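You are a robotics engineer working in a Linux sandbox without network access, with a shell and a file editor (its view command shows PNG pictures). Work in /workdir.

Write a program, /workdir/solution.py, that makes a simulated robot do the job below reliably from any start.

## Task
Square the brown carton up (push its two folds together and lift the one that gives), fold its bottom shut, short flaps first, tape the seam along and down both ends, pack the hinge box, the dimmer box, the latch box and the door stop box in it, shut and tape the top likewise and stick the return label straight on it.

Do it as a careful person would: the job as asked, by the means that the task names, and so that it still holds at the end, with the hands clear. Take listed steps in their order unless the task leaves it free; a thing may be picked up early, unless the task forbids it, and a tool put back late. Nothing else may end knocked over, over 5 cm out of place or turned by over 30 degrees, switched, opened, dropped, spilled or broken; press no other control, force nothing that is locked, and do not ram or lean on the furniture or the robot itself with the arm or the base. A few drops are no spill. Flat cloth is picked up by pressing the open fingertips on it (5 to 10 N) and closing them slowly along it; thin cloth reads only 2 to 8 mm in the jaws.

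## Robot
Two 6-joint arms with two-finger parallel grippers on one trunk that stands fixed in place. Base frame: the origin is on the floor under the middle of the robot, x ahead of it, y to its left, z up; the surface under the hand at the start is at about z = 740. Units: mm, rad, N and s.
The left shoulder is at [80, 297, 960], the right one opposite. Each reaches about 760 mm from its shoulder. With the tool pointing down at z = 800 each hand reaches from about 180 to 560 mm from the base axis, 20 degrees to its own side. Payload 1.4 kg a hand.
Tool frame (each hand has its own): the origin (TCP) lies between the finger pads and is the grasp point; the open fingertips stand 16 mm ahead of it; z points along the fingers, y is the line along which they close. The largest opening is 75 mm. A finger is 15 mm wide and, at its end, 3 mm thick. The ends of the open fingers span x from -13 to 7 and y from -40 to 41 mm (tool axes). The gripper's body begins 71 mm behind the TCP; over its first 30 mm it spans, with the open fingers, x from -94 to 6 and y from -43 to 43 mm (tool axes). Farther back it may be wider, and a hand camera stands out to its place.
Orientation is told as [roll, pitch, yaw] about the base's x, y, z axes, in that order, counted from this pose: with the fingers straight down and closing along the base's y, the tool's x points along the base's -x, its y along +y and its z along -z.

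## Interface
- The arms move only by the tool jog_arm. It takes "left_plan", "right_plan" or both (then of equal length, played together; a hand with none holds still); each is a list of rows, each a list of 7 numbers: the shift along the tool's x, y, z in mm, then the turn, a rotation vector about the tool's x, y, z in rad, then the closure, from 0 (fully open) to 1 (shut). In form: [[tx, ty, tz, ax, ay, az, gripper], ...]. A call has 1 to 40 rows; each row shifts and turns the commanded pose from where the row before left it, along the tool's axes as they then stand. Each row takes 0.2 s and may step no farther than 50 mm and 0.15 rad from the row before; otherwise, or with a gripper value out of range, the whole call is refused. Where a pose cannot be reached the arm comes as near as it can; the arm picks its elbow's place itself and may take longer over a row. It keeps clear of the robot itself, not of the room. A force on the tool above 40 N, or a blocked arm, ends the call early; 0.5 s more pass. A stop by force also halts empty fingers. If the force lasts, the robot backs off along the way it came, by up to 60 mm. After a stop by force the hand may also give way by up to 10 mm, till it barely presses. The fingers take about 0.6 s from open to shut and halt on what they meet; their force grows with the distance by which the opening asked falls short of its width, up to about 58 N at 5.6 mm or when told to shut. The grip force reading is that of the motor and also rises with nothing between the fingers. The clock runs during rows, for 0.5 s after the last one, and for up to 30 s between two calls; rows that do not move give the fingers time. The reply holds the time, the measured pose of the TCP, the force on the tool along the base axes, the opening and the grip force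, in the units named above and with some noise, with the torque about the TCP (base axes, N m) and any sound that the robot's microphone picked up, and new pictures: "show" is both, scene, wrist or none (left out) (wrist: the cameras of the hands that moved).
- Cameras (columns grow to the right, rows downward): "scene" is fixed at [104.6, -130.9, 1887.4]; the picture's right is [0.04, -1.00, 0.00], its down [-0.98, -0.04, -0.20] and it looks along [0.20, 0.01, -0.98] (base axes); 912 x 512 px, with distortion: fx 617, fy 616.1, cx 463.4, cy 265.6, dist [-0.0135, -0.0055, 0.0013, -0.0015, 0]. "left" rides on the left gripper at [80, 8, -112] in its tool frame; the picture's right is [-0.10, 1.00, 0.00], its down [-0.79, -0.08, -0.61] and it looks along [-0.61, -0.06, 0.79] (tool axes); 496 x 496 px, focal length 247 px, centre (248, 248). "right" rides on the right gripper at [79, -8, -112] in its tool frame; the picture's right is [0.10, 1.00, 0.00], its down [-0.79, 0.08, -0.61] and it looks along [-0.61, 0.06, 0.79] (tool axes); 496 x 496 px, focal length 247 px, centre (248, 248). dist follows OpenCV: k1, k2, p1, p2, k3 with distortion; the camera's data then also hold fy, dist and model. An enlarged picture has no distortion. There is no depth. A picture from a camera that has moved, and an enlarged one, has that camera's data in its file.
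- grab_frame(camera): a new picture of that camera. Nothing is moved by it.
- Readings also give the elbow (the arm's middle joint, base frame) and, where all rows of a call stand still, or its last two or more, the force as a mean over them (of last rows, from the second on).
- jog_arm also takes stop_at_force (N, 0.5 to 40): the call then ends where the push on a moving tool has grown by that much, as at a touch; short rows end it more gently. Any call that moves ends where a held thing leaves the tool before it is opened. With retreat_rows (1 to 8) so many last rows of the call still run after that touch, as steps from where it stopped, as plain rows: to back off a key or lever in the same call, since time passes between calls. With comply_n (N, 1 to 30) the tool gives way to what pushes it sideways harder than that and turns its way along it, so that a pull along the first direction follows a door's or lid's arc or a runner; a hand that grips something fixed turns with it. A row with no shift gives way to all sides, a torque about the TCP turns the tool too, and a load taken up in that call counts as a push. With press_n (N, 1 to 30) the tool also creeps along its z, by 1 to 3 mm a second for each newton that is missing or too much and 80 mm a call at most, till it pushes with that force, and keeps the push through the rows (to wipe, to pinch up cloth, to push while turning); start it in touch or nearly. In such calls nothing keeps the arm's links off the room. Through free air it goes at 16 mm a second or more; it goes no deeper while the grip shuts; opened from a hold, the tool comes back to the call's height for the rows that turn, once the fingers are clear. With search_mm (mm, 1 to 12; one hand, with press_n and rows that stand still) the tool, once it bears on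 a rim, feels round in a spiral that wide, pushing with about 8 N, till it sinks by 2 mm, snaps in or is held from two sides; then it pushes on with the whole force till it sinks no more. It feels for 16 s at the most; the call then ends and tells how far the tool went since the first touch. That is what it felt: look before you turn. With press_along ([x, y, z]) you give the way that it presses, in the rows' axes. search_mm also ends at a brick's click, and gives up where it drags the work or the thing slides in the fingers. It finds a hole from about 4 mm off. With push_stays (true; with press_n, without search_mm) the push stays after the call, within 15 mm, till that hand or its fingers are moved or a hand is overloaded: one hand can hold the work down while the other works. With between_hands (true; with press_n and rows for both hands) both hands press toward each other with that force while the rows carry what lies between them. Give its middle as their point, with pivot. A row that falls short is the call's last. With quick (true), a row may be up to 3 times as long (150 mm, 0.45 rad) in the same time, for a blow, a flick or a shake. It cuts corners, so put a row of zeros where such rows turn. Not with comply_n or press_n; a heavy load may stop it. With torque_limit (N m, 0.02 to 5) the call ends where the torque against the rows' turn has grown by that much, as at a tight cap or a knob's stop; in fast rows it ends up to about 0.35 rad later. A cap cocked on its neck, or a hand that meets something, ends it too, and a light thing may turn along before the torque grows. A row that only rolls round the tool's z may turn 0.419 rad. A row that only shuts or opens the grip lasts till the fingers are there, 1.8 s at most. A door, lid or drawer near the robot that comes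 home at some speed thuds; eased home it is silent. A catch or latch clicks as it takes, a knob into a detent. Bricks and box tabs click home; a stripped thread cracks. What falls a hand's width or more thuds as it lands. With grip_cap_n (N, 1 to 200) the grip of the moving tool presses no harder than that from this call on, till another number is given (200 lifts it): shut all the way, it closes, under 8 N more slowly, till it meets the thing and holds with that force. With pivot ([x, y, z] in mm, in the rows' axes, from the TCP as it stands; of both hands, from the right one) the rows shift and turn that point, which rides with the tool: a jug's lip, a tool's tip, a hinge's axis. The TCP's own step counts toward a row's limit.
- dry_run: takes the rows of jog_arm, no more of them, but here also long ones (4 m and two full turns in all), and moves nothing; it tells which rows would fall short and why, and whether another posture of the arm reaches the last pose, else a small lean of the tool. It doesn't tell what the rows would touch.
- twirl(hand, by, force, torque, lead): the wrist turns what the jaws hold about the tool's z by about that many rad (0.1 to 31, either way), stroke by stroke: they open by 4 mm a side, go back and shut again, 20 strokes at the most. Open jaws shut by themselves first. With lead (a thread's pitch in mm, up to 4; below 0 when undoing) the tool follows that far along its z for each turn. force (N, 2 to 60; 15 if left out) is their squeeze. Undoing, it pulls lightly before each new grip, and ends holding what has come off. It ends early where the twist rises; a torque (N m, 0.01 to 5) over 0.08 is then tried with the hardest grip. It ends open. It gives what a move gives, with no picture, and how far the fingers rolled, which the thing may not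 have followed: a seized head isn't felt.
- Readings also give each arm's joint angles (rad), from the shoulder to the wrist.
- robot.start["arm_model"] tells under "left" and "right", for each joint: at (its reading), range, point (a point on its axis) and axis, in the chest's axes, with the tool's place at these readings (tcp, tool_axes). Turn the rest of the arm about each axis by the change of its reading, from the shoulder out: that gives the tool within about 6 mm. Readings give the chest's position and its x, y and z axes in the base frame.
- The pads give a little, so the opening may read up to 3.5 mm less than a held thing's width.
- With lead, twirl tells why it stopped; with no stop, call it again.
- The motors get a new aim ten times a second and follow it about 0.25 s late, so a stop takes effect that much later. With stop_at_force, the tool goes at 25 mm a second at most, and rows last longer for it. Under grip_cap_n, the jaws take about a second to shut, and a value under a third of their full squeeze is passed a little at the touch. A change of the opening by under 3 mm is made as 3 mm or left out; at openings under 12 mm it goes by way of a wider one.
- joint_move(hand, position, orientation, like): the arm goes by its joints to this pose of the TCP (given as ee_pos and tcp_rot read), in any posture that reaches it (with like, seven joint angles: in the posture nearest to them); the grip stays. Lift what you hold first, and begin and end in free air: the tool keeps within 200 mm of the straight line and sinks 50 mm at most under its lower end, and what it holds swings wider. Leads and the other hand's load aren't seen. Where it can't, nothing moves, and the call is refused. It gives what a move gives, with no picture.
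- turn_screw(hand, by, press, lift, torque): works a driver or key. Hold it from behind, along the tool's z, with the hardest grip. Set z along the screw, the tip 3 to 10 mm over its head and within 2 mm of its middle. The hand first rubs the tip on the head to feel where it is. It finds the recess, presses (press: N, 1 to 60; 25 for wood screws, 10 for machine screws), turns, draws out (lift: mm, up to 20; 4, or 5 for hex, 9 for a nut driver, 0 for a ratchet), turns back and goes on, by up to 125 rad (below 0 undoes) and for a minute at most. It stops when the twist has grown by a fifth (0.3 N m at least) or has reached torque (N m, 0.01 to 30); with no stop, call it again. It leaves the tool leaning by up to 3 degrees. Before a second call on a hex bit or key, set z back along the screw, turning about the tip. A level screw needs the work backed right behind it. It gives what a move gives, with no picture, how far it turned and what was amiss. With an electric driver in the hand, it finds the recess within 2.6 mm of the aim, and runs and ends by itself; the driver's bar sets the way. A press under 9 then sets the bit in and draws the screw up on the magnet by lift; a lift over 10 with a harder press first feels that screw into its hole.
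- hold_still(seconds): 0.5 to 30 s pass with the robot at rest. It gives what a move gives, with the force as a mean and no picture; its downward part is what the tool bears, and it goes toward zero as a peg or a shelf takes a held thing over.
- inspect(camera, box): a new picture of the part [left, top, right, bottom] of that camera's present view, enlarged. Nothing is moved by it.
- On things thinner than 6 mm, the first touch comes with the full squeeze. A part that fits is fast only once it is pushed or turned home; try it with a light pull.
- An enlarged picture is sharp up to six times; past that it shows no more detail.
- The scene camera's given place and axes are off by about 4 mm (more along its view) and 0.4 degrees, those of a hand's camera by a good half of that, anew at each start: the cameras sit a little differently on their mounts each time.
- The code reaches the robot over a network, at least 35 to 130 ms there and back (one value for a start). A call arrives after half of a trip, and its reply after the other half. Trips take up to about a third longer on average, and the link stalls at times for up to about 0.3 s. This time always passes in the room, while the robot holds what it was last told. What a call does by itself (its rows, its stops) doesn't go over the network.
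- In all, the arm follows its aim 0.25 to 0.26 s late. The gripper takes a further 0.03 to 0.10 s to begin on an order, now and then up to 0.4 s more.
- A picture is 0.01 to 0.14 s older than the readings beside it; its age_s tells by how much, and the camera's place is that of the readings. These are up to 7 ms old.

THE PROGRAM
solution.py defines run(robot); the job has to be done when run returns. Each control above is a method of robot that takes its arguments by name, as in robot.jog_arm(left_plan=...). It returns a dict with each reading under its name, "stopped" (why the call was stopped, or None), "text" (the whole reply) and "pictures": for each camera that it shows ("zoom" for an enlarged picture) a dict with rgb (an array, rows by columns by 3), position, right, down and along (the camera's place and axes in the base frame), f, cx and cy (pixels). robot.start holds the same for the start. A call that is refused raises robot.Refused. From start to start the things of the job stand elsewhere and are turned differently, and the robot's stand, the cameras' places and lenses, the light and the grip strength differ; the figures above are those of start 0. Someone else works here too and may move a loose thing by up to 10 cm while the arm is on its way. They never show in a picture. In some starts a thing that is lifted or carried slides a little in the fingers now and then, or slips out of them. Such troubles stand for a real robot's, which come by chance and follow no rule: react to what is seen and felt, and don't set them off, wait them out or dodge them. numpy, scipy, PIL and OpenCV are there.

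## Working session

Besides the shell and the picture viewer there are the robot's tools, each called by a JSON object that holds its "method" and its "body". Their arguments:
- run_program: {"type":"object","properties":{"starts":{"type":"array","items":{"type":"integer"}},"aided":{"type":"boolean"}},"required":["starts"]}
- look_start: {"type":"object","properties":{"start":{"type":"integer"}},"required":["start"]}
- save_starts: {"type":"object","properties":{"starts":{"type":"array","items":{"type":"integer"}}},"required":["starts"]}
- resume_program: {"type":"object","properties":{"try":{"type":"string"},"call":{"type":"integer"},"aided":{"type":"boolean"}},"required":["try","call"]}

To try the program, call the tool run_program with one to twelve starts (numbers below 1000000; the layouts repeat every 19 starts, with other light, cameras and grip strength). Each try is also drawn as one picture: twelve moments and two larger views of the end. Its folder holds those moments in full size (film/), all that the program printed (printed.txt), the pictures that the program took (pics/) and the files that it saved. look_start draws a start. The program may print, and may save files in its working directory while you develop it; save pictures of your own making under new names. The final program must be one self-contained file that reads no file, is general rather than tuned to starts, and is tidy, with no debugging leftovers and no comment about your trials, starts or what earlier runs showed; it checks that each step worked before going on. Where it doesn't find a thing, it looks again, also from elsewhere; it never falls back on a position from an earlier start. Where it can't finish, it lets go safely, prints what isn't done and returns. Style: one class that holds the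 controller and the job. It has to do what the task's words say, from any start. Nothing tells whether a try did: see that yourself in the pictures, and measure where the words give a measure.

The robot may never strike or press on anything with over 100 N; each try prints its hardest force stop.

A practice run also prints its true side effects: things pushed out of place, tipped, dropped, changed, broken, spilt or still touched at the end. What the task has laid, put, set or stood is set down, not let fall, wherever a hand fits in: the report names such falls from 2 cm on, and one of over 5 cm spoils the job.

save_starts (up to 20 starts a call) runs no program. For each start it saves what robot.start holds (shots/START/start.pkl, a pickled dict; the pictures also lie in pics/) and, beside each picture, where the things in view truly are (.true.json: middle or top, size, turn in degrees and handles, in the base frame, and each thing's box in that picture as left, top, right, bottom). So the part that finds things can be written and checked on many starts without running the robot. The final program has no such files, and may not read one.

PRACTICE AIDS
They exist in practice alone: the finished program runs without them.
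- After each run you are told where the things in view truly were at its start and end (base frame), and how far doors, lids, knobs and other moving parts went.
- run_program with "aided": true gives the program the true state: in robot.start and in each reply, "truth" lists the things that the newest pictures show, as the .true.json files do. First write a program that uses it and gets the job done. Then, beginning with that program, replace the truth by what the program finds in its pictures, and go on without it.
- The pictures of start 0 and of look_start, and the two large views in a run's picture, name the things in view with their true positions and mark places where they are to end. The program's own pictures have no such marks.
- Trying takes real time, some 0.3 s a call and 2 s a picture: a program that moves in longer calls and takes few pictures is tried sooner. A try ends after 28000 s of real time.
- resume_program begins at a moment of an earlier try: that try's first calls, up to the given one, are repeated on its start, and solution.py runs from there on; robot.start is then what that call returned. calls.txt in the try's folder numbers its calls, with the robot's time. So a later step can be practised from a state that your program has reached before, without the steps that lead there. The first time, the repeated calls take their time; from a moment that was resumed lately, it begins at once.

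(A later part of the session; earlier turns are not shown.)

```bash
cd /workdir && cat src/10_motion.py src/12_planning.py src/25_handling.py
```

```text
class Job:
    """The controller of the two arms and the packing job."""

    def __init__(self, robot):
        self.robot = robot
        self.last = robot.start
        self.offset = {h: np.zeros(6) for h in HANDS}
        self.lens_error = {c: Pose() for c in HANDS + ("scene",)}
        self.scene = View("scene", robot.start["pictures"]["scene"])
        self.lens = {h: View(h, robot.start["pictures"][h]) for h in HANDS}
        self.mount = {h: self.read(h).inv() @ self.lens[h].told for h in HANDS}
        self.sent = {h: self.read(h) for h in HANDS}
        self.goal = dict(self.sent)
        self.load = {h: None for h in HANDS}
        self.grip = {h: 0.0 for h in HANDS}
        self.held = {h: None for h in HANDS}
        self.carried = {h: None for h in HANDS}
        self.hold, self.adrift = {}, set()
        self.extra = {h: np.zeros(3) for h in HANDS}
        self.point = {h: vec(0, 0, 16) for h in HANDS}
        self.things, self.spots, self.shape, self.grey, self.homes = {}, {}, {}, {}, {}
        self.carton, self.guesses, self.seen_at = None, [], None

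    def call(self, control, **arguments):
        try:
            return getattr(self.robot, control)(**arguments)
        except self.robot.Refused as refusal:
            raise Failed("the robot refused a call (%s)" % refusal)

    # ---- poses: "read" is what the motors tell, all others are corrected by the joint offsets

    def read(self, hand):
        return Pose(self.last[hand + "_ee_pos"], Rotation.from_euler("xyz", self.last[hand + "_tcp_rot"]).as_matrix() @ DOWN)

    def corrected(self, hand, pose):
        return forward(hand, inverse(hand, pose)[0] + self.offset[hand])

    def at(self, hand):
        return self.corrected(hand, self.read(hand))

    def aim(self, hand):
        return self.goal[hand]

    def give(self, hand, pose):
        """How far the soft joints yield to the pose's push and to the weight in the hand."""
        push = pose.push
        if self.load[hand] is not None:
            weight, middle = self.load[hand]
            push = pose.pushing((0, 0, weight), pose(middle)).push
        return jacobian(hand, inverse(hand, pose)[0]).T @ push / STIFFNESS if push.any() else np.zeros(6)

    def spring(self, hand, point):
        """The arm's stiffness (N/mm, a matrix) at a point that rides with the tool."""
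        pose = self.aim(hand).ahead(0)
        J = vec([pose.pushing(f, point).push for f in np.eye(3)]) @ jacobian(hand, inverse(hand, pose)[0])
        return np.linalg.inv(1000 * (J / STIFFNESS) @ J.T + 0.3 * np.eye(3))

    def room(self, hand, pose):
        """Least distance to a joint limit (degrees) or to the end of the reach (mm)."""
        q, room = inverse(hand, pose)
        q = q - self.offset[hand]
        return min(room + 3 * (room > 3), np.degrees(np.minimum(q - LIMITS[:, 0], LIMITS[:, 1] - q)).min())

    def force(self, hand):
        return vec(self.last[hand + "_force"])

    def width(self, hand):
        return float(self.last[hand + "_grip_width"])

    # ---- motion

    def command(self, hand, pose):
        """What the motors must be told for the hand to come to a pose."""
        q = inverse(hand, pose)[0] - self.offset[hand] + self.give(hand, pose)
        return forward(hand, np.clip(q, LIMITS[:, 0] + 0.005, LIMITS[:, 1] - 0.005))

    def regain(self, hand):
        """After a stop, the pose that the rows count from is only roughly known. A move by the joints sets it anew."""
        goal = self.at(hand)
        pose = self.command(hand, goal)
        with suppress(Failed):
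            self.last = self.call("joint_move", hand=hand, position=pose.p.tolist(), like=list(self.last[hand + "_joint angles"]),
                                  orientation=Rotation.from_matrix(pose.R @ DOWN).as_euler("xyz").tolist())
            self.sent[hand], self.goal[hand] = pose, goal
            self.adrift.discard(hand)

    def row(self, hand, pose, closure):
        """The row that leads from the pose last sent to this one."""
        self.goal[hand], self.grip[hand] = pose, closure
        step = self.sent[hand].inv() @ self.command(hand, pose)
        shift, turn = step.p, log(step.R)
        scale = 1 / max(1.0, norm(shift) / 49.5, norm(turn) / 0.149)
        self.sent[hand] = self.sent[hand] @ Pose(shift * scale, rot(turn * scale))
        return [round(float(v), 6) for v in np.r_[shift * scale, turn * scale, closure]]

    def play(self, plans, **options):
        """Play lists of (pose, closure), one a row. Returns False if the motion was stopped or fell short."""
        count, first = max(len(plan) for plan in plans.values()), 0
        while first < count:
            rows, passed = {hand: [] for hand in plans}, {hand: [] for hand in plans}
            for (hand, plan), i in product(plans.items(), range(first, min(count, first + 40))):
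                rows[hand].append(self.row(hand, *plan[min(i, len(plan) - 1)]))
                passed[hand].append((self.sent[hand], self.goal[hand]))
            before = {hand: self.read(hand) for hand in HANDS}
            self.last = self.call("jog_arm", **{hand + "_plan": rows[hand] for hand in plans}, **options)
            short = dict(re.findall(r"(left|right) hand out of reach[^:]*: row (\d+)", self.last["text"]))
            if not self.last["stopped"] and not short:
                first += 40
                continue
            stopped, self.adrift = self.last["stopped"] or "", set(HANDS)
            pressing = {h: self.goal[h] for h in HANDS if h not in plans and self.goal[h].push.any()}
            for hand in HANDS:
                if stopped or hand in short:
                    self.sent[hand], self.goal[hand] = self.read(hand) if hand in plans else before[hand], self.at(hand)
                elif hand in plans:
                    self.sent[hand], self.goal[hand] = passed[hand][int(short[OTHER[hand]]) - 1]
            self.need(not stopped or "held thing left" in stopped, "a hand met too much resistance")
            if stopped and pressing:
                self.move(**pressing)
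            slip = re.search(r"row (\d+).*held thing left", stopped)
            if not slip or any(self.held[hand] is not None for hand in plans):
                return False
            first += max(1, int(slip[1]))  # card that yields between the fingers is no lost load
        return True

    def move(self, left=None, right=None, speed=150.0, spin=35.0, grip=None, rest=0, joints=False, **options):
        """Move through poses on straight lines (or by the joints), at mm/s and degrees/s."""
        ways = {h: w if isinstance(w, list) else [w] for h, w in (("left", left), ("right", right)) if w is not None}
        now = {h: self.aim(h) for h in ways}
        closure = {h: self.grip[h] if grip is None else grip.get(h, self.grip[h]) if isinstance(grip, dict) else grip for h in ways}
        plans = {h: [] for h in ways}
        for i in range(max(len(w) for w in ways.values())):
            goal = {h: w[min(i, len(w) - 1)] for h, w in ways.items()}
            seconds = 0.0
            for h in ways:
                probe = [self.between(h, now[h], goal[h], t, joints) for t in np.linspace(0, 1, 7 if joints else 2)]
                seconds = max(seconds, norm(goal[h].push[:3] - now[h].push[:3]) / 10)
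                for a, b in zip(probe, probe[1:]):
                    part = max(norm(b.p - a.p) / speed, np.degrees(norm(log(a.R.T @ b.R))) / spin)
                    seconds = max(seconds, part * (len(probe) - 1))
            count = max(1, int(np.ceil(seconds / 0.2 - 0.05)))
            for h in ways:
                plans[h] += [(self.between(h, now[h], goal[h], k / count, joints), closure[h]) for k in range(1, count + 1)]
            now = goal
        return self.play({h: plan + plan[-1:] * rest for h, plan in plans.items()}, **options)

    @staticmethod
    def between(hand, a, b, t, joints):
        if not joints:
            return a.toward(b, t)
        pose = forward(hand, (1 - t) * inverse(hand, a)[0] + t * inverse(hand, b)[0])
        return Pose(pose.p, pose.R, a.push + t * (b.push - a.push))

    def go(self, hand, way, **options):
        return self.move(**{hand: way}, **options)

    def jaws(self, hand, opening, rest=3, **options):
        """Set the opening in mm."""
        return self.go(hand, self.aim(hand), grip=float(np.clip(1 - opening / 75, 0, 1)), rest=rest, **options)

    def settle(self, within=0.8, tries=3, **goals):
        """Move to poses in free air, and take out what the joints' friction leaves over."""
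        sent = dict(goals)
        self.move(**sent, speed=60, rest=1)
        for _ in range(tries):
            misses = {h: goals[h].p - self.at(h).p for h in goals}
            if max(norm(m) for m in misses.values()) < within:
                break
            sent = {h: sent[h] + 0.8 * np.clip(misses[h], -8, 8) for h in goals}
            self.move(**sent, speed=60, rest=1)
        return {h: sent[h].p - goals[h].p for h in goals}

    def firm(self, cap=7.0, free=None, **options):
        """One short move in contact. What it falls short by adds to the push of the next, which makes the arms stiff.
        Along a hand's free direction the push stays as given."""
        goals = {h: options.pop(h) for h in HANDS if h in options}
        pushed = {h: g.pushing(self.extra[h], g(self.point[h])) for h, g in goals.items()}
        done = self.move(**pushed, **{"speed": 60, **options})
        for hand, goal in goals.items():
            point = goal(self.point[hand])
            keep = np.eye(3) - (np.outer(free[hand], free[hand]) if free and hand in free else 0)
            more = keep @ self.spring(hand, point) @ keep @ (point - self.at(hand)(self.point[hand]))
            extra = self.extra[hand] + 0.6 * more
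            self.extra[hand] = extra * min(1.0, cap / (norm(extra) + 1e-6))
        return done

    def resting(self, hand):
        """The hand's goal, shifted sideways to where its fingertips have come to rest."""
        aim = self.aim(hand).ahead(0)
        return aim + (self.at(hand)(0, 0, 16) - aim(0, 0, 16)) * (1, 1, 0)

    def ease(self, *hands):
        for hand in hands or HANDS:
            self.extra[hand] = np.zeros(3)

    @staticmethod
    def need(condition, trouble):
        if not condition:
            raise Failed(trouble)

    def miss(self, hand):
        """From where the hand's working point should be to where it is."""
        return self.at(hand)(self.point[hand]) - self.aim(hand)(self.point[hand])

    def on_track(self, *hands, within=18.0):
        for hand in hands:
            self.need(norm(self.miss(hand)) < within, "the %s hand was held back" % hand)
    # ---- keeping clear of things

    def blocks(self, *without):
        found = {"table": [Block(Pose((0, 0, TABLE - 50)), (4000, 4000, 100))],
                 "trunk": [Block(Pose((-20, 0, 885)), (360, 820, 30)), Block(Pose((-50, 0, 1400)), (70, 70, 1000))],
                 "carton": self.carton.blocks() if self.carton else [], **self.things}
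        return [block for name, blocks in found.items() if name not in without for block in blocks]

    def balls(self, hand, pose=None, opening=None):
        q = pose if isinstance(pose, np.ndarray) else inverse(hand, pose or self.aim(hand))[0]
        if opening is None:
            opening = max(self.width(hand), 75 * (1 - self.grip[hand]))
        return arm_balls(hand, q, opening, self.held[hand])

    def rate(self, hand, way, blocks, opening=None, other=None, touching=0, enough=15.0, beat=-999.0):
        """The least of joint room (degrees) and clearance (mm) along a way. Blocks may be given pose by pose."""
        worst = enough
        for pose in way:
            worst = min(worst, self.room(hand, pose))
            if worst <= beat:
                return worst
        for i, pose in enumerate(way):
            balls = self.balls(hand, pose, opening)
            if touching:
                balls = balls[norm(balls[:, :3] - pose(0, 0, 16)) > touching]
            worst = min(worst, distance(balls, blocks[i] if isinstance(blocks[0], list) else blocks),
                        999 if other is None else ball_distance(balls, other) - 18)
            if worst <= beat:
                break
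        return worst

    def choose(self, hand, make, options, blocks, opening=None, other=None, touching=0, enough=15.0, least=0.0, what="the work"):
        """The first of the options whose way is rated high enough, or else the best."""
        option, rating = self.best(options, lambda o, beat: self.rate(hand, make(*o), blocks, opening, other, touching, enough, beat), enough)
        self.need(rating >= least, "the %s hand has no room for %s" % (hand, what))
        return option

    def raised(self, hand, up, pose=None):
        """The hand's pose with the fingertips higher up, pitched outward as far as the reach asks."""
        pose = pose or self.aim(hand)
        across = unit(np.cross(pose.p - (60, 300 * SIDE[hand], 0), UP))
        poses = (tip_at(pose(0, 0, 16) + up * UP, rot(across * np.radians(pitch)) @ pose.R) for pitch in range(0, 46, 3))
        return self.best(poses, lambda p, _: self.room(hand, p), 5)[0]

    def route(self, hand, goal, blocks, opening=None):
        """Joint angles to pass through on a free way to the goal (two random trees, then short cuts)."""
        other = self.balls(OTHER[hand])
        ends = [inverse(hand, pose)[0] for pose in (self.aim(hand), goal)]
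        low, high = LIMITS[:, 0] + self.offset[hand] + 0.04, LIMITS[:, 1] + self.offset[hand] - 0.04

        def gap(balls):
            return min(distance(balls, blocks), ball_distance(balls, other) - 18)

        end_balls = [self.balls(hand, q, opening) for q in ends]
        end_gaps = [gap(balls) - 2 for balls in end_balls]

        def free(a, b):
            t = 0.0
            while t < 1:
                balls = self.balls(hand, a + t * (b - a), opening)
                needed = min([20.0] + [g + 0.1 * norm(balls - e).max() for g, e in zip(end_gaps, end_balls)])
                spare = gap(balls) - needed
                if spare < 0:
                    return False
                t += (0.8 * spare + 6) / (100 * norm(self.balls(hand, a + (t + 0.01) * (b - a), opening) - balls).max() + 1e-6)
            return True

        if free(*ends):
            return ends[1:]
        random = np.random.default_rng(0)
        trees = [[[q]] for q in ends]
        for attempt in range(1500):
            own, far = trees[attempt % 2], trees[1 - attempt % 2]
            wish = ends[0] + random.uniform(0, 1, 6) * (ends[1] - ends[0]) + random.normal(0, 0.3 + attempt / 2000, 6)
            branch = min(own, key=lambda b: norm(b[-1] - wish))
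            step = np.clip(wish, low, high) - branch[-1]
            q = branch[-1] + step * min(1.0, random.uniform(0.1, 0.9) / norm(step))
            if not free(q, branch[-1]):
                continue
            own.append(branch + [q])
            meeting = min(far, key=lambda b: norm(b[-1] - q))
            if free(q, meeting[-1]):
                path = (own[-1] + meeting[::-1])[::1 - 2 * (attempt % 2)]
                for _ in range(40):
                    i, j = sorted(random.choice(len(path) - 1, 2, replace=False))
                    a, b = [path[k] + random.uniform() * (path[k + 1] - path[k]) for k in (i, j)]
                    if free(a, b):
                        path = path[:i + 1] + [a, b] + path[j + 1:]
                corners = [0]
                while corners[-1] < len(path) - 1:
                    i = corners[-1]
                    corners.append(next(j for j in range(len(path) - 1, i, -1) if j == i + 1 or free(path[i], path[j])))
                return [path[i] for i in corners[1:]]
        raise Failed("no free way for the %s arm" % hand)

    def travel(self, hand, goal, opening=None, blocks=None, speed=220.0):
        """Bring a hand to a pose through free air, around what stands in the way."""
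        if goal.off(self.aim(hand), 100) < 0.5 and (opening is None or abs(1 - opening / 75 - self.grip[hand]) < 0.01):
            return
        if hand in self.adrift:
            self.regain(hand)
        widest = None if opening is None else max(opening, self.width(hand))
        way = [forward(hand, q) for q in self.route(hand, goal, self.blocks() if blocks is None else blocks, widest)]
        if not self.go(hand, [pose for pose in way for _ in range(2)], joints=True, speed=speed, spin=40,
                       grip=None if opening is None else 1 - opening / 75):
            raise Failed("the %s arm was stopped on its way" % hand)

    def travel_both(self, **goals):
        """Bring hands to their (pose, opening), in an order in which neither is in the other's way."""
        gaps = {h: ball_distance(self.balls(h, *goals[h]), self.balls(OTHER[h])) for h in goals}
        first = max(goals, key=gaps.get)
        if gaps[first] < 35:
            self.watch(OTHER[first], self.carton.pose.p)
        for hand in sorted(goals, key=gaps.get, reverse=True):
            self.travel(hand, *goals[hand])

    def approach_carton(self, **goals):
        """Bring hands to their (pose, opening) at the carton, and see that it is still where it was. Gives it as seen from there."""
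        self.travel_both(**goals)
        was = self.carton
        self.need(self.find_carton() < 14, "the carton was moved")
        seen = self.carton
        self.put_carton(was)
        self.travel_both(**goals)
        return seen

    def watch(self, hand, point, turn=0, facing=None):
        """Take a hand out of the way, with its camera turned to a point: from the side that a wall is facing, or else so
        that the scene camera sees the point too."""
        side, eye = SIDE[hand], self.scene.pose.p
        sight = [Block(Pose(point + t * (eye - point), axes(eye - point, x=(1, 0, 0))), (330 * (1 - t), 330 * (1 - t), 150)) for t in (0.1, 0.25, 0.4, 0.55)]
        blocks, other = self.blocks(), self.balls(OTHER[hand])

        def pose(height, azimuth, radius, roll):
            wrist = vec(60, 300 * side, height) + rz(side * (azimuth + turn)) @ vec(radius, 0, 0)
            aim = unit(point - wrist)
            return Pose(wrist, pointing(heading(aim), -np.degrees(np.arcsin(aim[2])), side * roll)) @ Pose((44, 0, 166))

        def rating(goal, beat):
            if self.rate(hand, [goal], blocks, 75, other, enough=40, beat=5) <= 5 or distance(self.balls(hand, goal, 75), blocks) < 30:
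                return -900.0
            return distance(self.balls(hand, goal, 75), sight) if facing is None else unit((goal @ self.mount[hand]).p - point) @ facing - 0.45

        places = ((1170, 1110), (5, 25, -15, 50), (250, 320, 200)) if facing is None else ((1100, 1030), (0, 12), (300, 450, 520, 550))
        goal, _ = self.best((pose(*o) for o in product(*places, (0, 45, -45))), rating, 0)
        if norm(goal.p - self.aim(hand).p) > 25:
            self.travel(hand, goal, 75)


    # ---- taking things and setting them down

    def carry(self, hand, name, hold):
        """Note what the hand holds, and its pose from the thing's spot."""
        shape = self.shape[name]
        self.hold[hand], self.carried[hand], self.things[name] = hold, name, []
        self.load[hand], self.held[hand] = (shape.weight, hold.inv()(shape.middle)), placed(hold.inv(), shape.balls)

    def unload(self, hand, spot=None):
        name = self.carried[hand]
        self.put(name, spot or self.spots[name])
        self.carried[hand] = self.load[hand] = self.held[hand] = None

    def still_holds(self, hand):
        return self.carried[hand] and abs(self.width(hand) - self.shape[self.carried[hand]].width) < 6.5 and self.last[hand + "_grasp_force"] > 4

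    def take(self, hand, name, grasp):
        """Grip a thing and lift it. Returns False if it no longer lies where it was seen."""
        shape = self.shape[name]
        above = self.spots[name] @ grasp + 65 * UP, max(55, shape.width + 16)
        self.travel(hand, *above)
        if self.find(name) > 12:
            return False
        self.travel(hand, *above)
        goal = self.spots[name] @ grasp
        goal += self.settle(within=1.5, **{hand: goal + 36 * UP})[hand]
        self.go(hand, goal, speed=50, rest=1)
        self.jaws(hand, 0, rest=6, grip_cap_n=shape.squeeze)
        hold = self.spots[name].inv() @ self.at(hand)
        self.carry(hand, name, hold + (0, grasp.p[1] - hold.p[1], 0))
        self.need(self.still_holds(hand), "the %s was missed" % name)
        self.need(self.go(hand, goal + 60 * UP, speed=60, rest=2) and self.still_holds(hand), "the %s slipped out" % name)
        return True

    def set_down(self, hand, spot=None):
        """Set the held thing down on a spot or else in the carton, and go back up."""
        def plan():
            places = [spot + up * UP for up in (70, 12, 0)] if spot else self.way_in()
            return places[-1], [place @ self.hold[hand] for place in places]

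        name = self.carried[hand]
        self.travel(hand, plan()[1][0], speed=170)
        self.find_held(hand)
        place, poses = plan()
        trim = self.settle(within=2, **{hand: poses[0]})[hand]
        for pose in poses[1:-1]:
            self.need(self.go(hand, pose + trim, speed=80, rest=1), "the %s slipped out" % name)
            self.note("down", self.at(hand).p - pose.p)
            self.on_track(hand, within=16)
            trim += np.clip(0.7 * (pose.p - self.at(hand).p), -4, 4)
        self.go(hand, poses[-1] + trim, speed=40)
        self.load[hand] = None
        self.go(hand, poses[-1] + trim * (1, 1, 0) - 3 * UP, rest=2)
        self.note("put", self.at(hand).p - poses[-1].p)
        self.need(spot or self.at(hand).p[2] < poses[-1].p[2] + 10, "the %s landed on something" % name)
        self.unload(hand, place)
        self.jaws(hand, max(45, self.shape[name].width + 7), grip_cap_n=200)
        self.go(hand, poses[-2::-1], speed=90)

    def back_off(self, *hands):
        """Stop pushing and draw the hands up. What they still carry is put back, and what they have lost is looked for."""
        lost = [h for h in hands if self.carried[h] and not self.still_holds(h)]
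        names = [self.carried[h] for h in lost]
        for hand in lost:
            self.unload(hand)
        self.ease(*hands)
        self.point.update({h: vec(0, 0, 16) for h in hands})
        self.move(**{h: self.at(h) for h in hands}, rest=3,
                  grip={h: min(self.grip[h], 0.6) for h in hands if not self.carried[h] and self.width(h) > 1})
        for hand in hands:
            tip = self.aim(hand)(0, 0, 16)
            rise = max(60, TABLE + 225 - tip[2]) if self.in_carton(tip) else 60
            self.go(hand, [self.raised(hand, rise * t) for t in (1 / 3, 2 / 3, 1)], speed=80)
        for hand in hands:
            if self.carried[hand]:
                self.set_down(hand, self.spots[self.carried[hand]])
        for name in names:
            self.find(name)

    def repeat(self, step, done, what, hands=HANDS, tries=5):
        """Take a step till its result is there. After a mishap the hands back off first."""
        mishap = False
        for attempt in range(tries + 1):
            try:
                if mishap:
                    self.back_off(*hands)
                mishap = False
                if done():
                    return
                if attempt < tries:
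                    step()
            except Failed as trouble:
                print("While %s, %s." % (what, trouble))
                mishap = True
        raise Failed("%s did not succeed" % what)
```

```bash
cd /workdir && cat src/45_folding.py src/22_seeing.py
```

```text
    # ---- flaps

    NEAR_STYLES = [(cant, y, lean) for cants in ((18, 25), (32,)) for y, lean in ((-5, 20), (-20, 15), (-35, 10), (-62, 0), (-35, 20), (-70, 10))
                   for cant in cants]

    @staticmethod
    def astride(hand, wall, lean, cant=0.0):
        """Tool axes that point down a wall and close across it, the wrist leaning toward the shoulder."""
        along = wall.R[:, 1] * np.sign(wall.R[:, 1] @ (wall.p - vec(60, 300 * SIDE[hand], 0)))
        return rot(wall.R[:, 1] * np.radians(cant)) @ pointing(heading(along), 90 - lean)

    def pinch(self, *hands):
        self.move(**{h: self.aim(h) for h in hands}, grip=1.0, rest=3, grip_cap_n=200)
        self.need(min(self.width(h) for h in hands) > 1.0, "a flap was missed")

    def let_go(self, hand, opening=40, rise=50):
        self.jaws(hand, opening, rest=1)
        self.go(hand, [self.raised(hand, rise / 2), self.raised(hand, rise)], speed=100)

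    def take_ends(self, spot, hands=HANDS):
        """Pinch the short flaps and set the carton square on a spot."""
        stages, grasps = [self.carton] + [self.carton.moved(self.carton.spot.toward(spot, t), 90) for t in np.linspace(0.125, 1, 8)], {}
        for hand in hands:
            def way(lean, k=HANDS.index(hand)):
                poses = [Pose(c.flap(k)(0, SIDE[hand] * 27, 74), self.astride(hand, c.wall(k)[0], lean)) for c in stages]
                return [poses[0] + (0, 0, 40)] + poses

            grasps[hand] = way(*self.choose(hand, way, product((20, 28, 36, 44, 12, 52)), self.blocks("carton", *self.packed()), 55,
                                            enough=6, least=-4, what="taking a short flap"))
        self.approach_carton(**{h: (grasps[h][0], 55) for h in hands})
        self.move(**{h: grasps[h][1] for h in hands}, speed=70)
        self.pinch(*hands)
        self.move(**{h: grasps[h][2:] for h in hands}, speed=60, spin=20, rest=1)
        self.put_carton(stages[-1])
        self.point = {h: vec(0, 0, 16) for h in HANDS}

    def tuck(self, hand, k):
        """Push a short flap in, far enough past shut to make up for its springing back. The other hand holds the carton."""
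        wall, other = self.carton.wall(k)[0], OTHER[hand]
        hold = self.aim(other).ahead(0)

        def opening(angle):
            """Wide enough for the flap's edge to pass the inner finger."""
            return np.interp(angle, (0, 48, 100, 122), (4, 52, 52, 36))

        def pose(lean, angle):
            radius, flap = np.interp(angle, (100, 134), (60, 36)), self.carton.flap(k, 1, angle)
            point = flap(0, SIDE[hand] * 27, radius)
            goal = tip_at(point - wall.R[:, 0] * opening(angle) / 2, self.astride(hand, wall, lean))
            return goal.pushing(-flap.R[:, 0] * min(240, 15 * angle) / radius, point)

        lean, = self.choose(hand, lambda lean: [pose(lean, a) for a in (30, 85, 134)], product((10, 18, 26, 32)),
                            self.blocks("carton", *self.packed()) + self.carton.blocks()[6:8], 36, self.balls(other), enough=5, least=-8, what="a short flap")
        angles = [a for a in (5, 12, 20, 30, 42, 55, 70, 85, 100, 112, 122) if a > self.carton.upper[k]]
        if angles[0] > 30:
            self.travel(hand, self.raised(hand, 40, pose(lean, angles[0] - 15)), 52)
        for angle in angles + ([127, 128] if self.packed() else [130, 134]):
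            goal = pose(lean, angle)
            self.firm(**{hand: goal, other: hold.pushing(-goal.push[:3] * (1, 1, 0) - 5 * UP)}, free={other: UP},
                      grip={hand: 1 - opening(angle) / 75})
            self.note("push", angle)
            self.on_track(hand, within=24)
            self.carton.upper[k] = max(0, angle - 52)
        self.ease()
        self.move(**{hand: [pose(lean, 112), pose(lean, 85).ahead(0)], other: hold}, speed=90)
        self.let_go(hand, 36, 100)
        self.carton.upper[k] = 78

    def keel(self, cant):
        """The shut right fingers with their long back edge level on both short flaps."""
        R = self.carton.pose.R @ rz(90) @ rx(cant) @ pointing(0, 50, 180)
        return Pose(self.carton.pose(-22, 52, Carton.SHORT + 1) - R @ vec(-8, 0, 16), R)

    def on_side(self, k, y, R, angle, opening=0.0, push=0.0, slant=0.0):
        """The outer pad's end on a long flap, pushing down on it at a slant toward the seam."""
        side = 1 - 2 * (k % 2)
        point = self.carton.flap(k, 1, angle)(min(opening, 2), side * y, 66)
        outward = R[:, 1] * np.sign(side * R[:, 1] @ self.carton.pose.R[:, 0])
        force = self.carton.pose.R @ ry(side * slant) @ UP * -push
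        return tip_at(point - outward * opening / 2, R).pushing(force, point)

    def on_far(self, lean, angle, tilt, *push):
        return self.on_side(2, 94, self.carton.pose.R @ ry(-tilt) @ pointing(-90, 90 - lean), angle, *push)

    def on_near(self, cant, y, lean, angle, *push):
        return self.on_side(3, y, self.carton.pose.R @ ry(-cant) @ pointing(90, 90 - lean, 180), angle, *push)

    def fold_in(self):
        """Fold the short flaps in and the far flap half over them, and turn the carton onto the spot for taping.
        The hands stay on the long flaps."""
        upright = [hand for hand, angle in zip(HANDS, self.carton.upper) if angle < 30]
        if upright:
            self.take_ends(self.fold_spot, upright)
        if self.carton.upper[0] < 75:
            self.tuck("left", 0)
        around, far, near = self.blocks("carton", *self.packed()), self.on_far, self.on_near

        def turned(pose, t=1.0, spot=self.tape_spot):
            turn = self.carton.spot.toward(spot, t) @ self.carton.spot.inv()
            return Pose(turn(pose.p), turn.R @ pose.R, np.r_[turn.R @ pose.push[:3], turn.R @ pose.push[3:]])

        def turn_to(spot, *hands):
            self.move(**{h: [turned(self.aim(h), t, spot) for t in np.linspace(0.125, 1, 8)] for h in hands}, speed=50, spin=15, rest=1)
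            self.put_carton(self.carton.moved(spot))

        lean, = self.choose("left", lambda lean: [far(lean, -10, -10), far(lean, 42, 42), turned(far(lean, 42, 42))],
                            product((42, 36, 30, 24)), around, 20, enough=6, what="the far flap")
        bent = min(self.carton.upper[2], 42)
        self.travel("left", far(lean, bent, bent) + 45 * self.carton.flap(2, 1, bent).R[:, 2], 56)
        self.go("left", far(lean, bent, bent), speed=70)
        self.pinch("left")
        if self.carton.upper[3] > 14:  # the near flap is bent in already and keeps the short ones down
            self.go("left", [far(lean, angle, angle, 0, 4, 8) for angle in np.linspace(bent, 42, 4)], speed=60, spin=25)
            return turn_to(self.tape_spot, "left")
        if not upright:
            self.go("left", [far(lean, angle, angle) for angle in np.linspace(bent, 0, 5)], speed=60, spin=25)
            turn_to(self.fold_spot, "left")
        carton = self.carton
        self.go("left", far(lean, -10, -10), speed=60)  # leant out, so that the short flap doesn't rub on it
        carton.upper[2] = 0
        if carton.upper[1] < 75:
            self.tuck("right", 1)
        keel = self.keel(*self.choose("right", lambda cant: [self.keel(cant) + up * UP for up in (100, 0)], product((0, -8, -14)),
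                                      around + Carton(carton.spot, carton.height).blocks()[6:8], 0, enough=4, least=-8, what="the short flaps"))
        self.travel("right", keel + 100 * UP, 0)
        self.point["right"] = keel.inv()(carton.pose(-22, 0, Carton.SHORT))
        for up, force in ((15, 0), (2, 2), (0, 3), (0, 3)):
            self.firm(right=(keel + up * UP).pushing(-force * UP, keel(self.point["right"])), cap=5)
            self.note("keel")
        self.go("left", [far(lean, angle, angle, 0, 6, 8) for angle in range(0, 43, 6)], speed=60, spin=25)
        self.note("far")
        self.on_track("left")
        self.ease()
        self.go("right", [keel + 15 * UP, keel + 95 * UP])
        carton.upper[2], self.point["right"] = Carton.SET * 42, vec(0, 0, 16)
        option = self.choose("right", lambda *o: [near(25, *o[1:], 0).ahead(-40), near(*o, 0)] + [turned(near(*o, a, 60 - a / 4)) for a in (0, 35, 90)],
                             self.NEAR_STYLES, around, 40, self.balls("left", turned(far(lean, 90, -10)), 36), enough=7, least=-6,
                             what="the near flap")
        self.travel("right", near(25, *option[1:], 0).ahead(-40), 50)
        self.go("right", [near(*option, 0), near(*option, -option[0])], speed=70)
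        self.pinch("right")
        turn_to(self.tape_spot, *HANDS)
        self.note("turned")

    def fold_near(self, style, hold):
        """Push the near flap shut along its arc, no faster than it follows, while the left hand holds against it.
        Tells whether the fingertip has kept its place on the flap."""
        carton, angle, shifted = self.carton, self.carton.upper[3], self.miss("left")
        start = self.on_near(*style, angle - 25, 60)
        self.ease()
        if start.off(self.aim("right"), 0) > 100:
            self.travel("right", self.raised("right", 35, start), 60)
        self.move(left=hold, right=start, grip={"right": 1 - 60 / 75}, speed=70, rest=1)
        for _ in range(18):
            opening = 60 - angle / 4
            goal = self.on_near(*style, angle, opening, min(7, 3 + angle / 11), np.interp(angle, (14, 56, 90), (90, 48, 0)))
            self.firm(right=goal, left=hold.pushing(-goal.push[:3] * (0.8, 0.8, 0), carton.pose(85, 30, Carton.LONG)),
                      grip={"right": 1 - opening / 75}, free={"right": UP} if angle < 50 else None)
            lag, _, slip = (self.miss("right") - (self.miss("left") - shifted) * (1, 1, 0)) @ carton.flap(3, 1, angle).R
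            self.note("near", round(angle), lag, slip)
            if abs(slip) > 20:
                break
            carton.upper[3] = max(carton.upper[3], Carton.SET * (angle - lag) - 4)
            if angle == 90 and lag < 10:
                return True
            angle = min(90, angle + np.clip(16 - lag, 0, 11))
        return False

    def press_shut(self):
        """Fold the flaps in and press the long ones down, the near one first. The left hand stays on both."""
        shut, far, near = self.carton.upper.min() > 85, self.on_far, self.on_near
        if not shut:
            self.fold_in()
        carton, around, hold = self.carton, self.blocks("carton", *self.packed()), self.aim("left")
        lean, = self.choose("left", lambda lean: [far(lean, 42, 42), far(lean, 90, -5)], product((42, 36, 30, 24)), around, 20, enough=6,
                            what="the far flap")
        pin = far(lean, 90, 0, 46).pushing(-18 * UP, carton.pose(0, 94, Carton.LONG))
        if shut:
            self.travel("left", pin.ahead(0) + 40 * UP, 46)
            return self.go("left", [pin.ahead(0), pin], speed=60)
        left = np.vstack([self.balls("left", far(lean, *stage), stage[2]) for stage in ((42, 42, 0), (90, 0, 46))])
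        styles = sorted(self.NEAR_STYLES, key=lambda o: near(*o, -o[0]).off(self.aim("right"), 100))
        option = self.choose("right", lambda *o: [near(*o, a, 60 - a / 4) for a in (carton.upper[3], 35, 90)], styles, around, 40, left,
                             enough=2, least=-8, what="the near flap")
        self.need(any(self.fold_near(option, hold) for _ in range(3)), "the near flap did not fold")
        self.ease()
        self.move(left=hold, right=near(*option, 90, 0, 7), grip={"right": 1.0}, speed=60, rest=1)
        self.move(left=hold, right=near(*option, 90, 0, 13))
        hold = self.resting("right").pushing(-13 * UP, carton.pose(-21, option[1], Carton.LONG))
        for angle in (42, 46, 52, 60, 70, 80, 90, 90):
            opening = np.interp(angle, (42, 46, 60, 80), (0, 20, 36, 46))
            goal = far(lean, angle, np.interp(angle, (46, 80, 90), (42, 2, -3)), opening, 7, 0.6 * (90 - angle))
            self.firm(left=goal, right=hold.pushing(-goal.push[:3] * (0.7, 0.7, 0)), grip={"left": 1 - opening / 75}, free={"right": UP})
            self.note("far", angle)
            self.on_track("left", within=22)
            carton.upper[2] = Carton.SET * angle
        self.ease()
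        self.move(left=pin, right=hold.pushing(7 * UP))
        self.go("right", [hold.ahead(0), self.raised("right", 50)], speed=80)
        self.note("pin")
        carton.upper[:] = 90

    # ---- seeing

    def views_of(self, point, radius, cameras=("scene", "left", "right")):
        """Enlarged pictures round a point, from those cameras that have it in view."""
        views = []
        for camera in cameras:
            whole = self.scene if camera == "scene" else self.lens[camera]
            if camera != "scene":
                whole.pose = self.at(camera) @ self.mount[camera]
            middle = whole.project(point)
            if whole.inside(middle, -40):
                half = radius * whole.f[0] / max(radius, (point - whole.pose.p) @ whole.pose.R[:, 2])
                box = np.r_[np.maximum(middle - half, 0), np.minimum(middle + half, whole.size)]
                views.append(self.look(camera, box if (box[2:] - box[:2]).max() < 0.85 * whole.size[0] else None))
        return views

    def screened(self, views, *without):
        """The views, knowing what the arms and the known things hide in them."""
        for view in views:
            if view.balls is None:
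                arms = {h: arm_balls(h, inverse(h, read)[0] + self.offset[h], width) for h, (read, width) in view.hands.items()}
                view.balls = np.vstack([*arms.values(), *[chain(arms[h][-1], (70, 300 * SIDE[h], 940, 55), 4) for h in HANDS]])
            view.grey = self.grey.get(view.name)
        return [view.screen(self.blocks("table", *without)) for view in views]

    def learn_grey(self, views):
        """The colour of the table in each camera."""
        table = table_grid(np.arange(260, 620, 12), np.arange(-460, 500, 12))
        for name in ("scene",) + HANDS:
            found = np.vstack([v.sample(v.sees(table)[0], v.rgb)[v.sees(table)[1]] for v in self.screened(views) if v.name == name])
            self.grey[name] = np.median(found[np.ptp(found, axis=1) < 0.3 * found.max(1)], 0)

    @staticmethod
    def hints(views, colour, height, across, near, within):
        """Places where the cameras agree on a patch of a colour, at some height and of some size."""
        steps = np.arange(-within, within + 1, 8)
        grid = table_grid(near[0] + steps[abs(steps) < 560], near[1] + steps) + height * UP
        like, count = 0.0, 0.7
        for view in views:
            pixels, seen = view.sees(grid)
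            like, count = like + seen * view.sample(pixels, view.likeness(colour)), count + seen
        heat = cv2.GaussianBlur(like / count, (0, 0), across / 28) - 0.7 * cv2.GaussianBlur(like / count, (0, 0), across / 10)
        peaks = heat == cv2.dilate(heat, np.ones((across // 8 | 1,) * 2))
        return grid[peaks][np.argsort(-heat[peaks])[:3], :2]

    def search(self, name, views, near=(400, 0), within=760):
        """Fit a thing to the views, near where it was (within 0) or farther round. It is noted if they bear it out."""
        views, found = self.screened(views, name), []

        def spot(x):
            return spot_at(*x) + 2 * Carton.BOARD * self.in_carton(x) * UP

        for shape in SHAPES[name] if within else [self.shape[name]]:
            if within:
                seeds = [(*place, yaw) for place in self.hints(views, *shape.patch, near, within) for yaw in shape.yaws]
            else:
                seeds = [(*near[:2], self.spots[name].yaw())]
            found.append((*fit(views, lambda x: shape.parts(spot(x)), seeds, (40, 40, 30), max(30, shape.patch[2] / 3)), shape))
            if found[-1][1] > 0.5:
                break
        x, score, shape = max(found, key=lambda f: f[1])
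        self.note("search", name, within, x, score * 100)
        if name in BOXES and name in self.spots:
            x[2] = self.spots[name].yaw() + wrap(x[2] - self.spots[name].yaw(), 180)
        if score > (0.55 if name in self.spots and self.in_carton(self.spots[name].p) and not self.in_carton(x) else 0.28 if within else 0.36):
            self.put(name, spot(x), shape)
            return True
        return False

    def put(self, name, spot, shape=None):
        self.spots[name], self.shape[name] = spot, shape or self.shape[name]
        if name == "carton":
            self.carton = Carton(spot, None, 2)
        else:
            self.things[name] = self.shape[name].blocks(spot)

    def look_round(self, point, radius):
        """Pictures of a place from several sides, taken with the hands that are free."""
        views, free = [], [h for h in HANDS if self.held[h] is None and not self.aim(h).push.any()]
        for turn in (25, 0):
            for hand in free:
                self.watch(hand, point, turn)
            views += self.views_of(point, radius)
        return views

    def find(self, name):
        """Look for a thing where it was last seen, then round about, then from elsewhere. Tells how far it has moved."""
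        was, radius = self.spots[name], 80 + self.shape[name].patch[2]
        farthest = (was.p, 160) if name == "label" else ()
        self.need(self.search(name, self.views_of(was.p, radius), was.p, 0) or self.search(name, self.views_of(was.p, radius + 120), was.p, 160)
                  or self.search(name, self.look_round(was.p, 600), *farthest), "the %s is not to be seen" % name)
        return self.spots[name].off(was, radius / 3)

    def find_all(self, views):
        self.learn_grey(views)
        for name in SHAPES:
            for y in (0, -300, 300, None):
                if self.search(name, views):
                    break
                self.need(y is not None, "the %s is not to be seen" % name)
                views += self.look_round(vec(450, y, TABLE), 600)
        self.homes = dict(self.spots)
        self.find_table(views)

    def find_table(self, views):
        """The table's outline, as far as things stand on it or it is seen bare to their left."""
        corners = np.vstack([b.corners() for b in self.blocks("table", "trunk")])
        grid = table_grid(np.arange(corners[:, 0].min() + 40, 660, 10), np.arange(300, corners[:, 1].max() + 110, 10))
        votes = np.zeros(grid.shape[:2])
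        for view in self.screened(views):
            pixels, seen = view.sees(grid)
            shade = np.log((view.sample(pixels, cv2.blur(view.rgb, (3, 3))) + 1.0) / view.grey)
            votes += seen * np.where((np.ptp(shade, axis=2) < 0.15) & (abs(shade.mean(2)) < 0.5), 1, -1.5)
        self.table = cv2.convexHull(np.float32(np.vstack([corners, grid[cv2.erode(votes, np.ones((5, 5))) > 0]])[:, :2]))

    def find_carton(self, views=None):
        """Measure where the carton is, how square, and which of the guesses holds. Tells how far it has moved."""
        def measure(guess, ring):
            here = vec(*guess.spot.p[:2], guess.spot.yaw(), guess.square)
            loose = 15 if guess.square > 10 and max(*guess.upper, *guess.lower) < 70 else 0.2
            shifts = 60 * np.arange(-ring, ring + 1)
            seeds = [here + change for change in product(shifts, shifts, (0, -30, 30) if ring == 2 else (0,), (0,))]
            x, score = fit(views, lambda x: guess.moved(spot_at(*x[:3]), x[3]).blocks(), seeds, (40, 40, 20, loose))
            self.note("carton", ring, x, score * 100)
            return guess.moved(spot_at(*x[:3]), max(x[3], 2)), score - 0.04 * (guess is not was) - 0.08 * (ring == 1)

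        was, found = self.carton, []
        for ring, enough in enumerate((0.6, 0.42, 0.4)):
            views = self.screened(self.look_round(was.pose.p, 380) if ring == 2 else views or self.views_of(was.pose.p, 260), "carton")
            found += [measure(guess, ring) for guess in [was] + self.guesses]
            carton, score = max(found, key=lambda f: f[1])
            if score > enough:
                self.put_carton(carton)
                self.guesses = []
                return carton.spot.off(was.spot, 100)
        raise Failed("the carton is not to be seen")

    def see_carton(self):
        """The carton as it is seen with both hands out of the way."""
        if self.seen_at != self.last["time"]:
            for hand in HANDS:
                self.watch(hand, self.carton.pose.p)
            self.find_carton()
            self.seen_at = self.last["time"]
        return self.carton

    def find_held(self, hand):
        """Measure how a thing sits in the hand."""
        name, tool, hold = self.carried[hand], self.at(hand), self.hold[hand]
        views = self.screened(self.views_of((tool @ hold.inv())(0, 0, 25), 50 + self.shape[name].patch[2]))

        def held(x):
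            return hold @ Pose(x[:3], rot(np.radians(x[3:])))

        x, score = fit(views, lambda x: self.shape[name].parts(tool @ held(x).inv()), [(0, 0, 0, 0, pitch, 0) for pitch in (0, -8, 8)],
                       (8, 1.5, 6, 1.5, 8, 1.5), 16)
        self.note("held", x, score * 100)
        self.need(score > 0.25 and self.still_holds(hand), "the %s is not seen in the hand" % name)
        self.carry(hand, name, held(x))
```

```bash
cd /workdir && cat src/05_space.py && ls runs | tail -25
```

```text
class Block:
    """A box-shaped body: the pose of its middle, its size and, if it is to be known by that, its colour."""

    def __init__(self, pose, size, colour=""):
        self.pose, self.size, self.colour = pose, vec(size), colour

    def corners(self):
        return self.pose(vec(list(product((-0.5, 0.5), repeat=3))) * self.size)

    def balls(self, radius=8.0, step=22.0):
        """Balls that fill it."""
        radius = min(radius, self.size.min() / 2)
        grid = product(*[np.linspace(radius - s / 2, s / 2 - radius, int(np.ceil((s - 2 * radius) / step)) + 1) for s in self.size])
        return placed(self.pose, vec([(*point, radius) for point in grid]))


def chain(a, b, count):
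    """Balls (x, y, z, radius) in a row."""
    return np.linspace(a, b, count)


FINGER = np.vstack([chain((4, 1.5, 13, 3), (3, 3, -6, 4), 4), chain((-5, 1.5, 13, 3), (-17, 3, -6, 4), 4),
                    chain((1, 5, -16, 6), (-3, 11, -50, 11), 4), chain((-28, 5, -16, 6), (-84, 11, -52, 11), 6),
                    chain((-18, 8, -32, 9), (-44, 11, -50, 11), 2)])
PALM = np.vstack([chain((-80, y, -76, 19), (0, y, -76, 19), 4) for y in (-28, 0, 28)]
                 + [chain((-44, 0, -108, 31), (-44, 0, -166, 34), 3), chain((0, 0, -122, 9), (66, 0, -122, 9), 5),
                    [(89, 0, -122, 23)]])


def placed(pose, balls):
    return np.c_[pose(balls[:, :3]), balls[:, 3]]


def arm_balls(hand, q, opening, held=None):
    """Balls that cover the fingers, the hand, the arm and what it holds."""
    tool = forward(hand, q)
    finger = FINGER + (0, opening / 2, 0, 0)
    out, up = vec(np.cos(q[0]), -SIDE[hand] * np.sin(q[0]), 0), vec(0, 0, 1)
    fore = q[1] + q[2] - np.pi / 2
    along, over = [(out * np.cos(a) - up * np.sin(a)) for a in (fore + q[3], fore + q[3] - np.pi / 2)]
    shoulder = vec(60, 300 * SIDE[hand], 960) + 20 * out
    elbow = shoulder + 264 * (out * np.sin(q[1]) + up * np.cos(q[1]))
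    wrist = tool(-44, 0, -166.25)
    joint = wrist - 74 * along
    return np.vstack([placed(tool, np.vstack([finger, finger * (1, -1, 1, 1), PALM] + ([] if held is None else [held]))),
                      [np.r_[wrist + 50 * over, 42], np.r_[wrist - 40 * along + 35 * over, 32]],
                      chain(np.r_[joint, 42], np.r_[joint - 245 * (out * np.cos(fore) - up * np.sin(fore)), 44], 6),
                      chain(np.r_[elbow, 52], np.r_[0.5 * (elbow + shoulder), 46], 3)])


def distance(balls, blocks):
    """The least gap between balls and blocks."""
    if not blocks:
        return 999.0
    local = (balls[None, :, :3] - vec([b.pose.p for b in blocks])[:, None]) @ vec([b.pose.R for b in blocks])
    beyond = np.abs(local) - vec([b.size for b in blocks])[:, None] / 2
    return (norm(np.maximum(beyond, 0)) + np.minimum(beyond.max(2), 0) - balls[:, 3]).min()


def ball_distance(a, b):
    return (cdist(a[:, :3], b[:, :3]) - a[:, 3:] - b[:, 3]).min()


def spot_at(x, y, yaw):
    """A place on the table."""
    return Pose((x, y, TABLE), rz(yaw))


def table_grid(xs, ys):
    return np.stack(np.meshgrid(xs, ys, TABLE), -1)[:, :, 0]


class Carton:
    """The carton on a spot of the table, standing with its middle at some height or (without one) lying with its upper
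    end toward the robot. It is square at 90 degrees. Its own axes: x across, y along the seam, z toward the upper end.
    Walls and flaps are counted +y, -y (short), +x, -x (long); a flap's angle tells how far it is folded in."""

    WIDTH, LENGTH, BOARD, FLAP, SHORT, LONG = 170.0, 240.0, 3.5, 85.0, 47.0, 50.5
    HALF = vec(WIDTH / 2 + BOARD, LENGTH / 2 + BOARD, LONG + BOARD / 2)
    ON_FLAPS, ON_BOTTOM = LONG + FLAP, HALF[2]
    SET = 0.56  # the share of its folding that a flap keeps when it is let go

    def __init__(self, spot, height=None, square=90.0, upper=(0, 0, 0, 0), lower=(0, 0, 0, 0)):
        self.spot, self.height, self.square, self.upper, self.lower = spot, height, square, vec(upper), vec(lower)
        if height is None:
            self.pose = spot @ Pose(vec(0, -self.WIDTH * cos(square), 2 * self.BOARD + self.WIDTH * sin(square)) / 2, ry(-90))
        else:
            self.pose = spot + height * UP

    def moved(self, spot, square=None):
        return Carton(spot, self.height, square or self.square, self.upper, self.lower)

    def sprung(self):
        """The carton when its upper flaps are let go without tape."""
        return Carton(self.spot, self.height, self.square, np.minimum(self.upper, (80, 80, 50, 50)), self.lower)

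    def wall(self, k):
        """The pose of a wall's middle (x outward), its width and half its height."""
        side, board = 1 - 2 * (k % 2), Pose((self.BOARD / 2, 0, 0))
        if k < 2:
            return self.pose @ Pose((0, side * self.LENGTH / 2, 0), rz(self.square - 90 + side * 90)) @ board, self.WIDTH, self.SHORT
        middle = side * self.WIDTH / 2 * vec(sin(self.square), -cos(self.square), 0)
        return self.pose @ Pose(middle, rz(90 - side * 90)) @ board, self.LENGTH, self.LONG

    def flap(self, k, end=1, angle=None):
        """The pose of a flap's hinge: x out of its outer face, z from the hinge to its edge."""
        wall, _, half = self.wall(k)
        angle = (self.upper if end > 0 else self.lower)[k] if angle is None else angle
        return wall @ Pose((0, 0, end * half), rx(90 - 90 * end) @ ry(-angle))

    def blocks(self):
        """The four walls, the upper flaps and the lower flaps."""
        walls = [self.wall(k) for k in range(4)]
        return ([Block(pose, (self.BOARD, width, 2 * half), "card") for pose, width, half in walls]
                + [Block(self.flap(k, end).ahead(self.FLAP / 2), (self.BOARD, 160 if k < 2 else 240, self.FLAP), "card")
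                   for end in (1, -1) for k in range(4)])


class Gun:
    """The tape gun. Its frame lies in the roller: x away from the handle, y to the roll's side, z up when it lies."""

    ROLLER = 12.0
    LYING = Pose((105, -60, 29))  # from the spot under its roll
    FOREHAND = LYING @ Pose((-205, 34, -3), ry(-25) @ DOWN)
    BACKHAND = LYING @ Pose((-184, 34, -3), ry(-15) @ rz(180) @ DOWN)
    BALLS = np.vstack([chain((-280, 34, 0, 16), (-176, 34, 0, 16), 6), chain((0, 0, -16, 13), (0, 0, 16, 13), 3), [(-35, 20, 0, 27)],
                       [(-107 + 27 * cos(a), 60 + 27 * sin(a), 0, 29) for a in range(0, 360, 60)]])

    @staticmethod
    def blocks(place):
        return [Block(place @ Pose((-230, 34, 0)), (128, 24, 30)), Block(place @ Pose((-26, 14, 0)), (76, 52, 54))] + [
            Block(place @ Pose((-107, 60, 0), rz(turn)), (104, 43, 58)) for turn in (0, 45, 90, 135)]

    @staticmethod
    def parts(place):
        """The handle, the tape on its way to the roller, the roll and its hub, as they look."""
        return [Block(place @ Pose((-229, 34, 0)), (128, 24, 30), "red"), Block(place @ Pose((-34, 39, 0), rz(-62)), (102, 1, 48), "tape")] + [
            Block(place @ Pose((-105, 60, 0), rz(turn)), (across, across * 0.158, height), colour)
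            for across, height, colour in ((106, 48, "tape"), (71, 49, "red")) for turn in range(0, 180, 18)]

    @staticmethod
    def upright(tilt):
        """Its axes when it is drawn along +y with the handle leaning ahead."""
        return rx(-tilt) @ vec((0, 0, -1), (0, -1, 0), (-1, 0, 0))


class Shape:
    """How a thing looks, what room it takes and how it is carried, all from its spot on the table. Its patch (colour, height
    and size) gives it away, and it is gripped across its first part."""

    def __init__(self, looks, patch, yaws, room=None, balls=None, weight=1.5, middle=(0, 0, 15), squeeze=22):
        self.looks, self.patch, self.yaws, self.room = looks, patch, yaws, room or looks
        self.balls = looks[0].balls(14) if balls is None else balls
        self.width, self.weight, self.middle, self.squeeze = looks[0].size[1], weight, middle, squeeze

    def parts(self, spot):
        return [Block(spot @ b.pose, b.size, b.colour) for b in self.looks]

    def blocks(self, spot):
        return [Block(spot @ b.pose, b.size) for b in self.room]


def box_shapes(size, colour):
    """A box lying flat, on its side and on its end."""
    return [Shape([Block(Pose((0, 0, size[c] / 2)), (size[a], size[b], size[c]), colour)], (colour, size[c] / 2, 70), range(0, 180, 36))
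            for a, b, c in ((0, 1, 2), (0, 2, 1), (1, 2, 0))]


def leaflet(thickness):
    return [Block(Pose((-67, 0, 0), ry(26.8)) @ Pose((thickness / 2, 0, 148.5)), (thickness, 420, 297), "white")]


BOXES = {"hinge box": box_shapes((95, 52, 28), "blue"), "dimmer box": box_shapes((100, 54, 38), "green"),
         "latch box": box_shapes((90, 45, 32), "red"), "door stop box": box_shapes((85, 50, 34), "yellow")}
LABEL = Block(Pose((0, 0, 75)), (114, 76, 1), "white")
SHAPES = {"leaflet": [Shape(leaflet(1), ("white", 133, 200), (0, -30, 30), leaflet(40))],
          "gun": [Shape(Gun.parts(Gun.LYING), ("tape", 30, 110), range(0, 360, 45), Gun.blocks(Gun.LYING),
                        placed(Gun.LYING, Gun.BALLS), 3.4, (-20, -15, 29), 200)],
          "label": [Shape([LABEL, Block(Pose((26, 0, 37)), (118, 120, 74))], ("white", 75, 90), (0, -30, 30))], **BOXES,
          "carton": [Shape(Carton(Pose(), None, 2).blocks(), ("card", 5, 220), (0, -30, 30))]}


085_start5
086_start15
086_start17
086_start2
086_start5
087_start19
087_start20
087_start21
087_start22
087_start23
087_start24
087_start25
087_start26
087_start27
087_start28
088_start24
088_start28
088_start29
088_start31
088_start32
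088_start33
088_start34
088_start35
088_start36
088_start37
```

```bash
cd /workdir && grep -l "held thing left" runs/08[3-8]*/log.txt | head -50 | while read f; do echo "$f: $(grep -c 'held thing left' $f)"; done; for r in runs/08[4-8]*; do echo $r $(grep -h '^While' $r/printed.txt | head -3 | tr '\n' ' '); done
```

```text
runs/083_start15/log.txt: 2
runs/083_start16/log.txt: 1
runs/083_start2/log.txt: 1
runs/083_start8/log.txt: 1
runs/085_start2/log.txt: 1
runs/087_start19/log.txt: 1
runs/087_start25/log.txt: 1
runs/087_start26/log.txt: 2
runs/087_start28/log.txt: 1
runs/088_start28/log.txt: 1
runs/088_start34/log.txt: 1
runs/084_start15
runs/085_start15 While shutting and taping, injected. While shutting and taping, a flap was missed. While shutting and taping, a flap was missed.
runs/085_start17 While shutting and taping, injected. While shutting and taping, a flap was missed. While shutting and taping, a flap was missed.
runs/085_start2 While shutting and taping, injected. While shutting and taping, the left hand was held back. While shutting and taping, the tape did not stick.
runs/085_start5 While shutting and taping, injected. While shutting and taping, a flap was missed. While shutting and taping, a flap was missed.
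runs/086_start15 While shutting and taping, injected. While packing, the door stop box was missed. While packing, the door stop box was missed.
runs/086_start17 While shutting and taping, injected. While shutting and taping, out of reach. While shutting and taping, out of reach.
runs/086_start2 While shutting and taping, injected. While packing, the hinge box was missed. While shutting and taping, injected.
runs/086_start5 While shutting and taping, injected. While shutting and taping, out of reach. While shutting and taping, out of reach.
runs/087_start19 While taking the tape gun, the gun slipped out.
runs/087_start20
runs/087_start21
runs/087_start22
runs/087_start23
runs/087_start24 While standing the carton up, the carton is not to be seen. While standing the carton up, the carton is not to be seen. While standing the carton up, the carton is not to be seen.
runs/087_start25 While moving the tape gun, the gun slipped out.
runs/087_start26 While shutting and taping, the carton was moved. While packing, the left arm was stopped on its way. While packing, the hinge box slipped out.
runs/087_start27
runs/087_start28 While shutting and taping, the right hand was held back. While shutting and taping, out of reach. While shutting and taping, out of reach.
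runs/088_start24
runs/088_start28 While shutting and taping, the right arm was stopped on its way. While shutting and taping, the gun is not to be seen. While taking the tape gun, the gun is not to be seen.
runs/088_start29
runs/088_start31 While making room, the latch box was missed. While shutting and taping, the tape gun was held back. While shutting and taping, the tape gun was held back.
runs/088_start32
runs/088_start33
runs/088_start34 While shutting and taping, the right arm was stopped on its way. While shutting and taping, the left hand was held back. While shutting and taping, a flap was missed.
runs/088_start35
runs/088_start36
runs/088_start37
```

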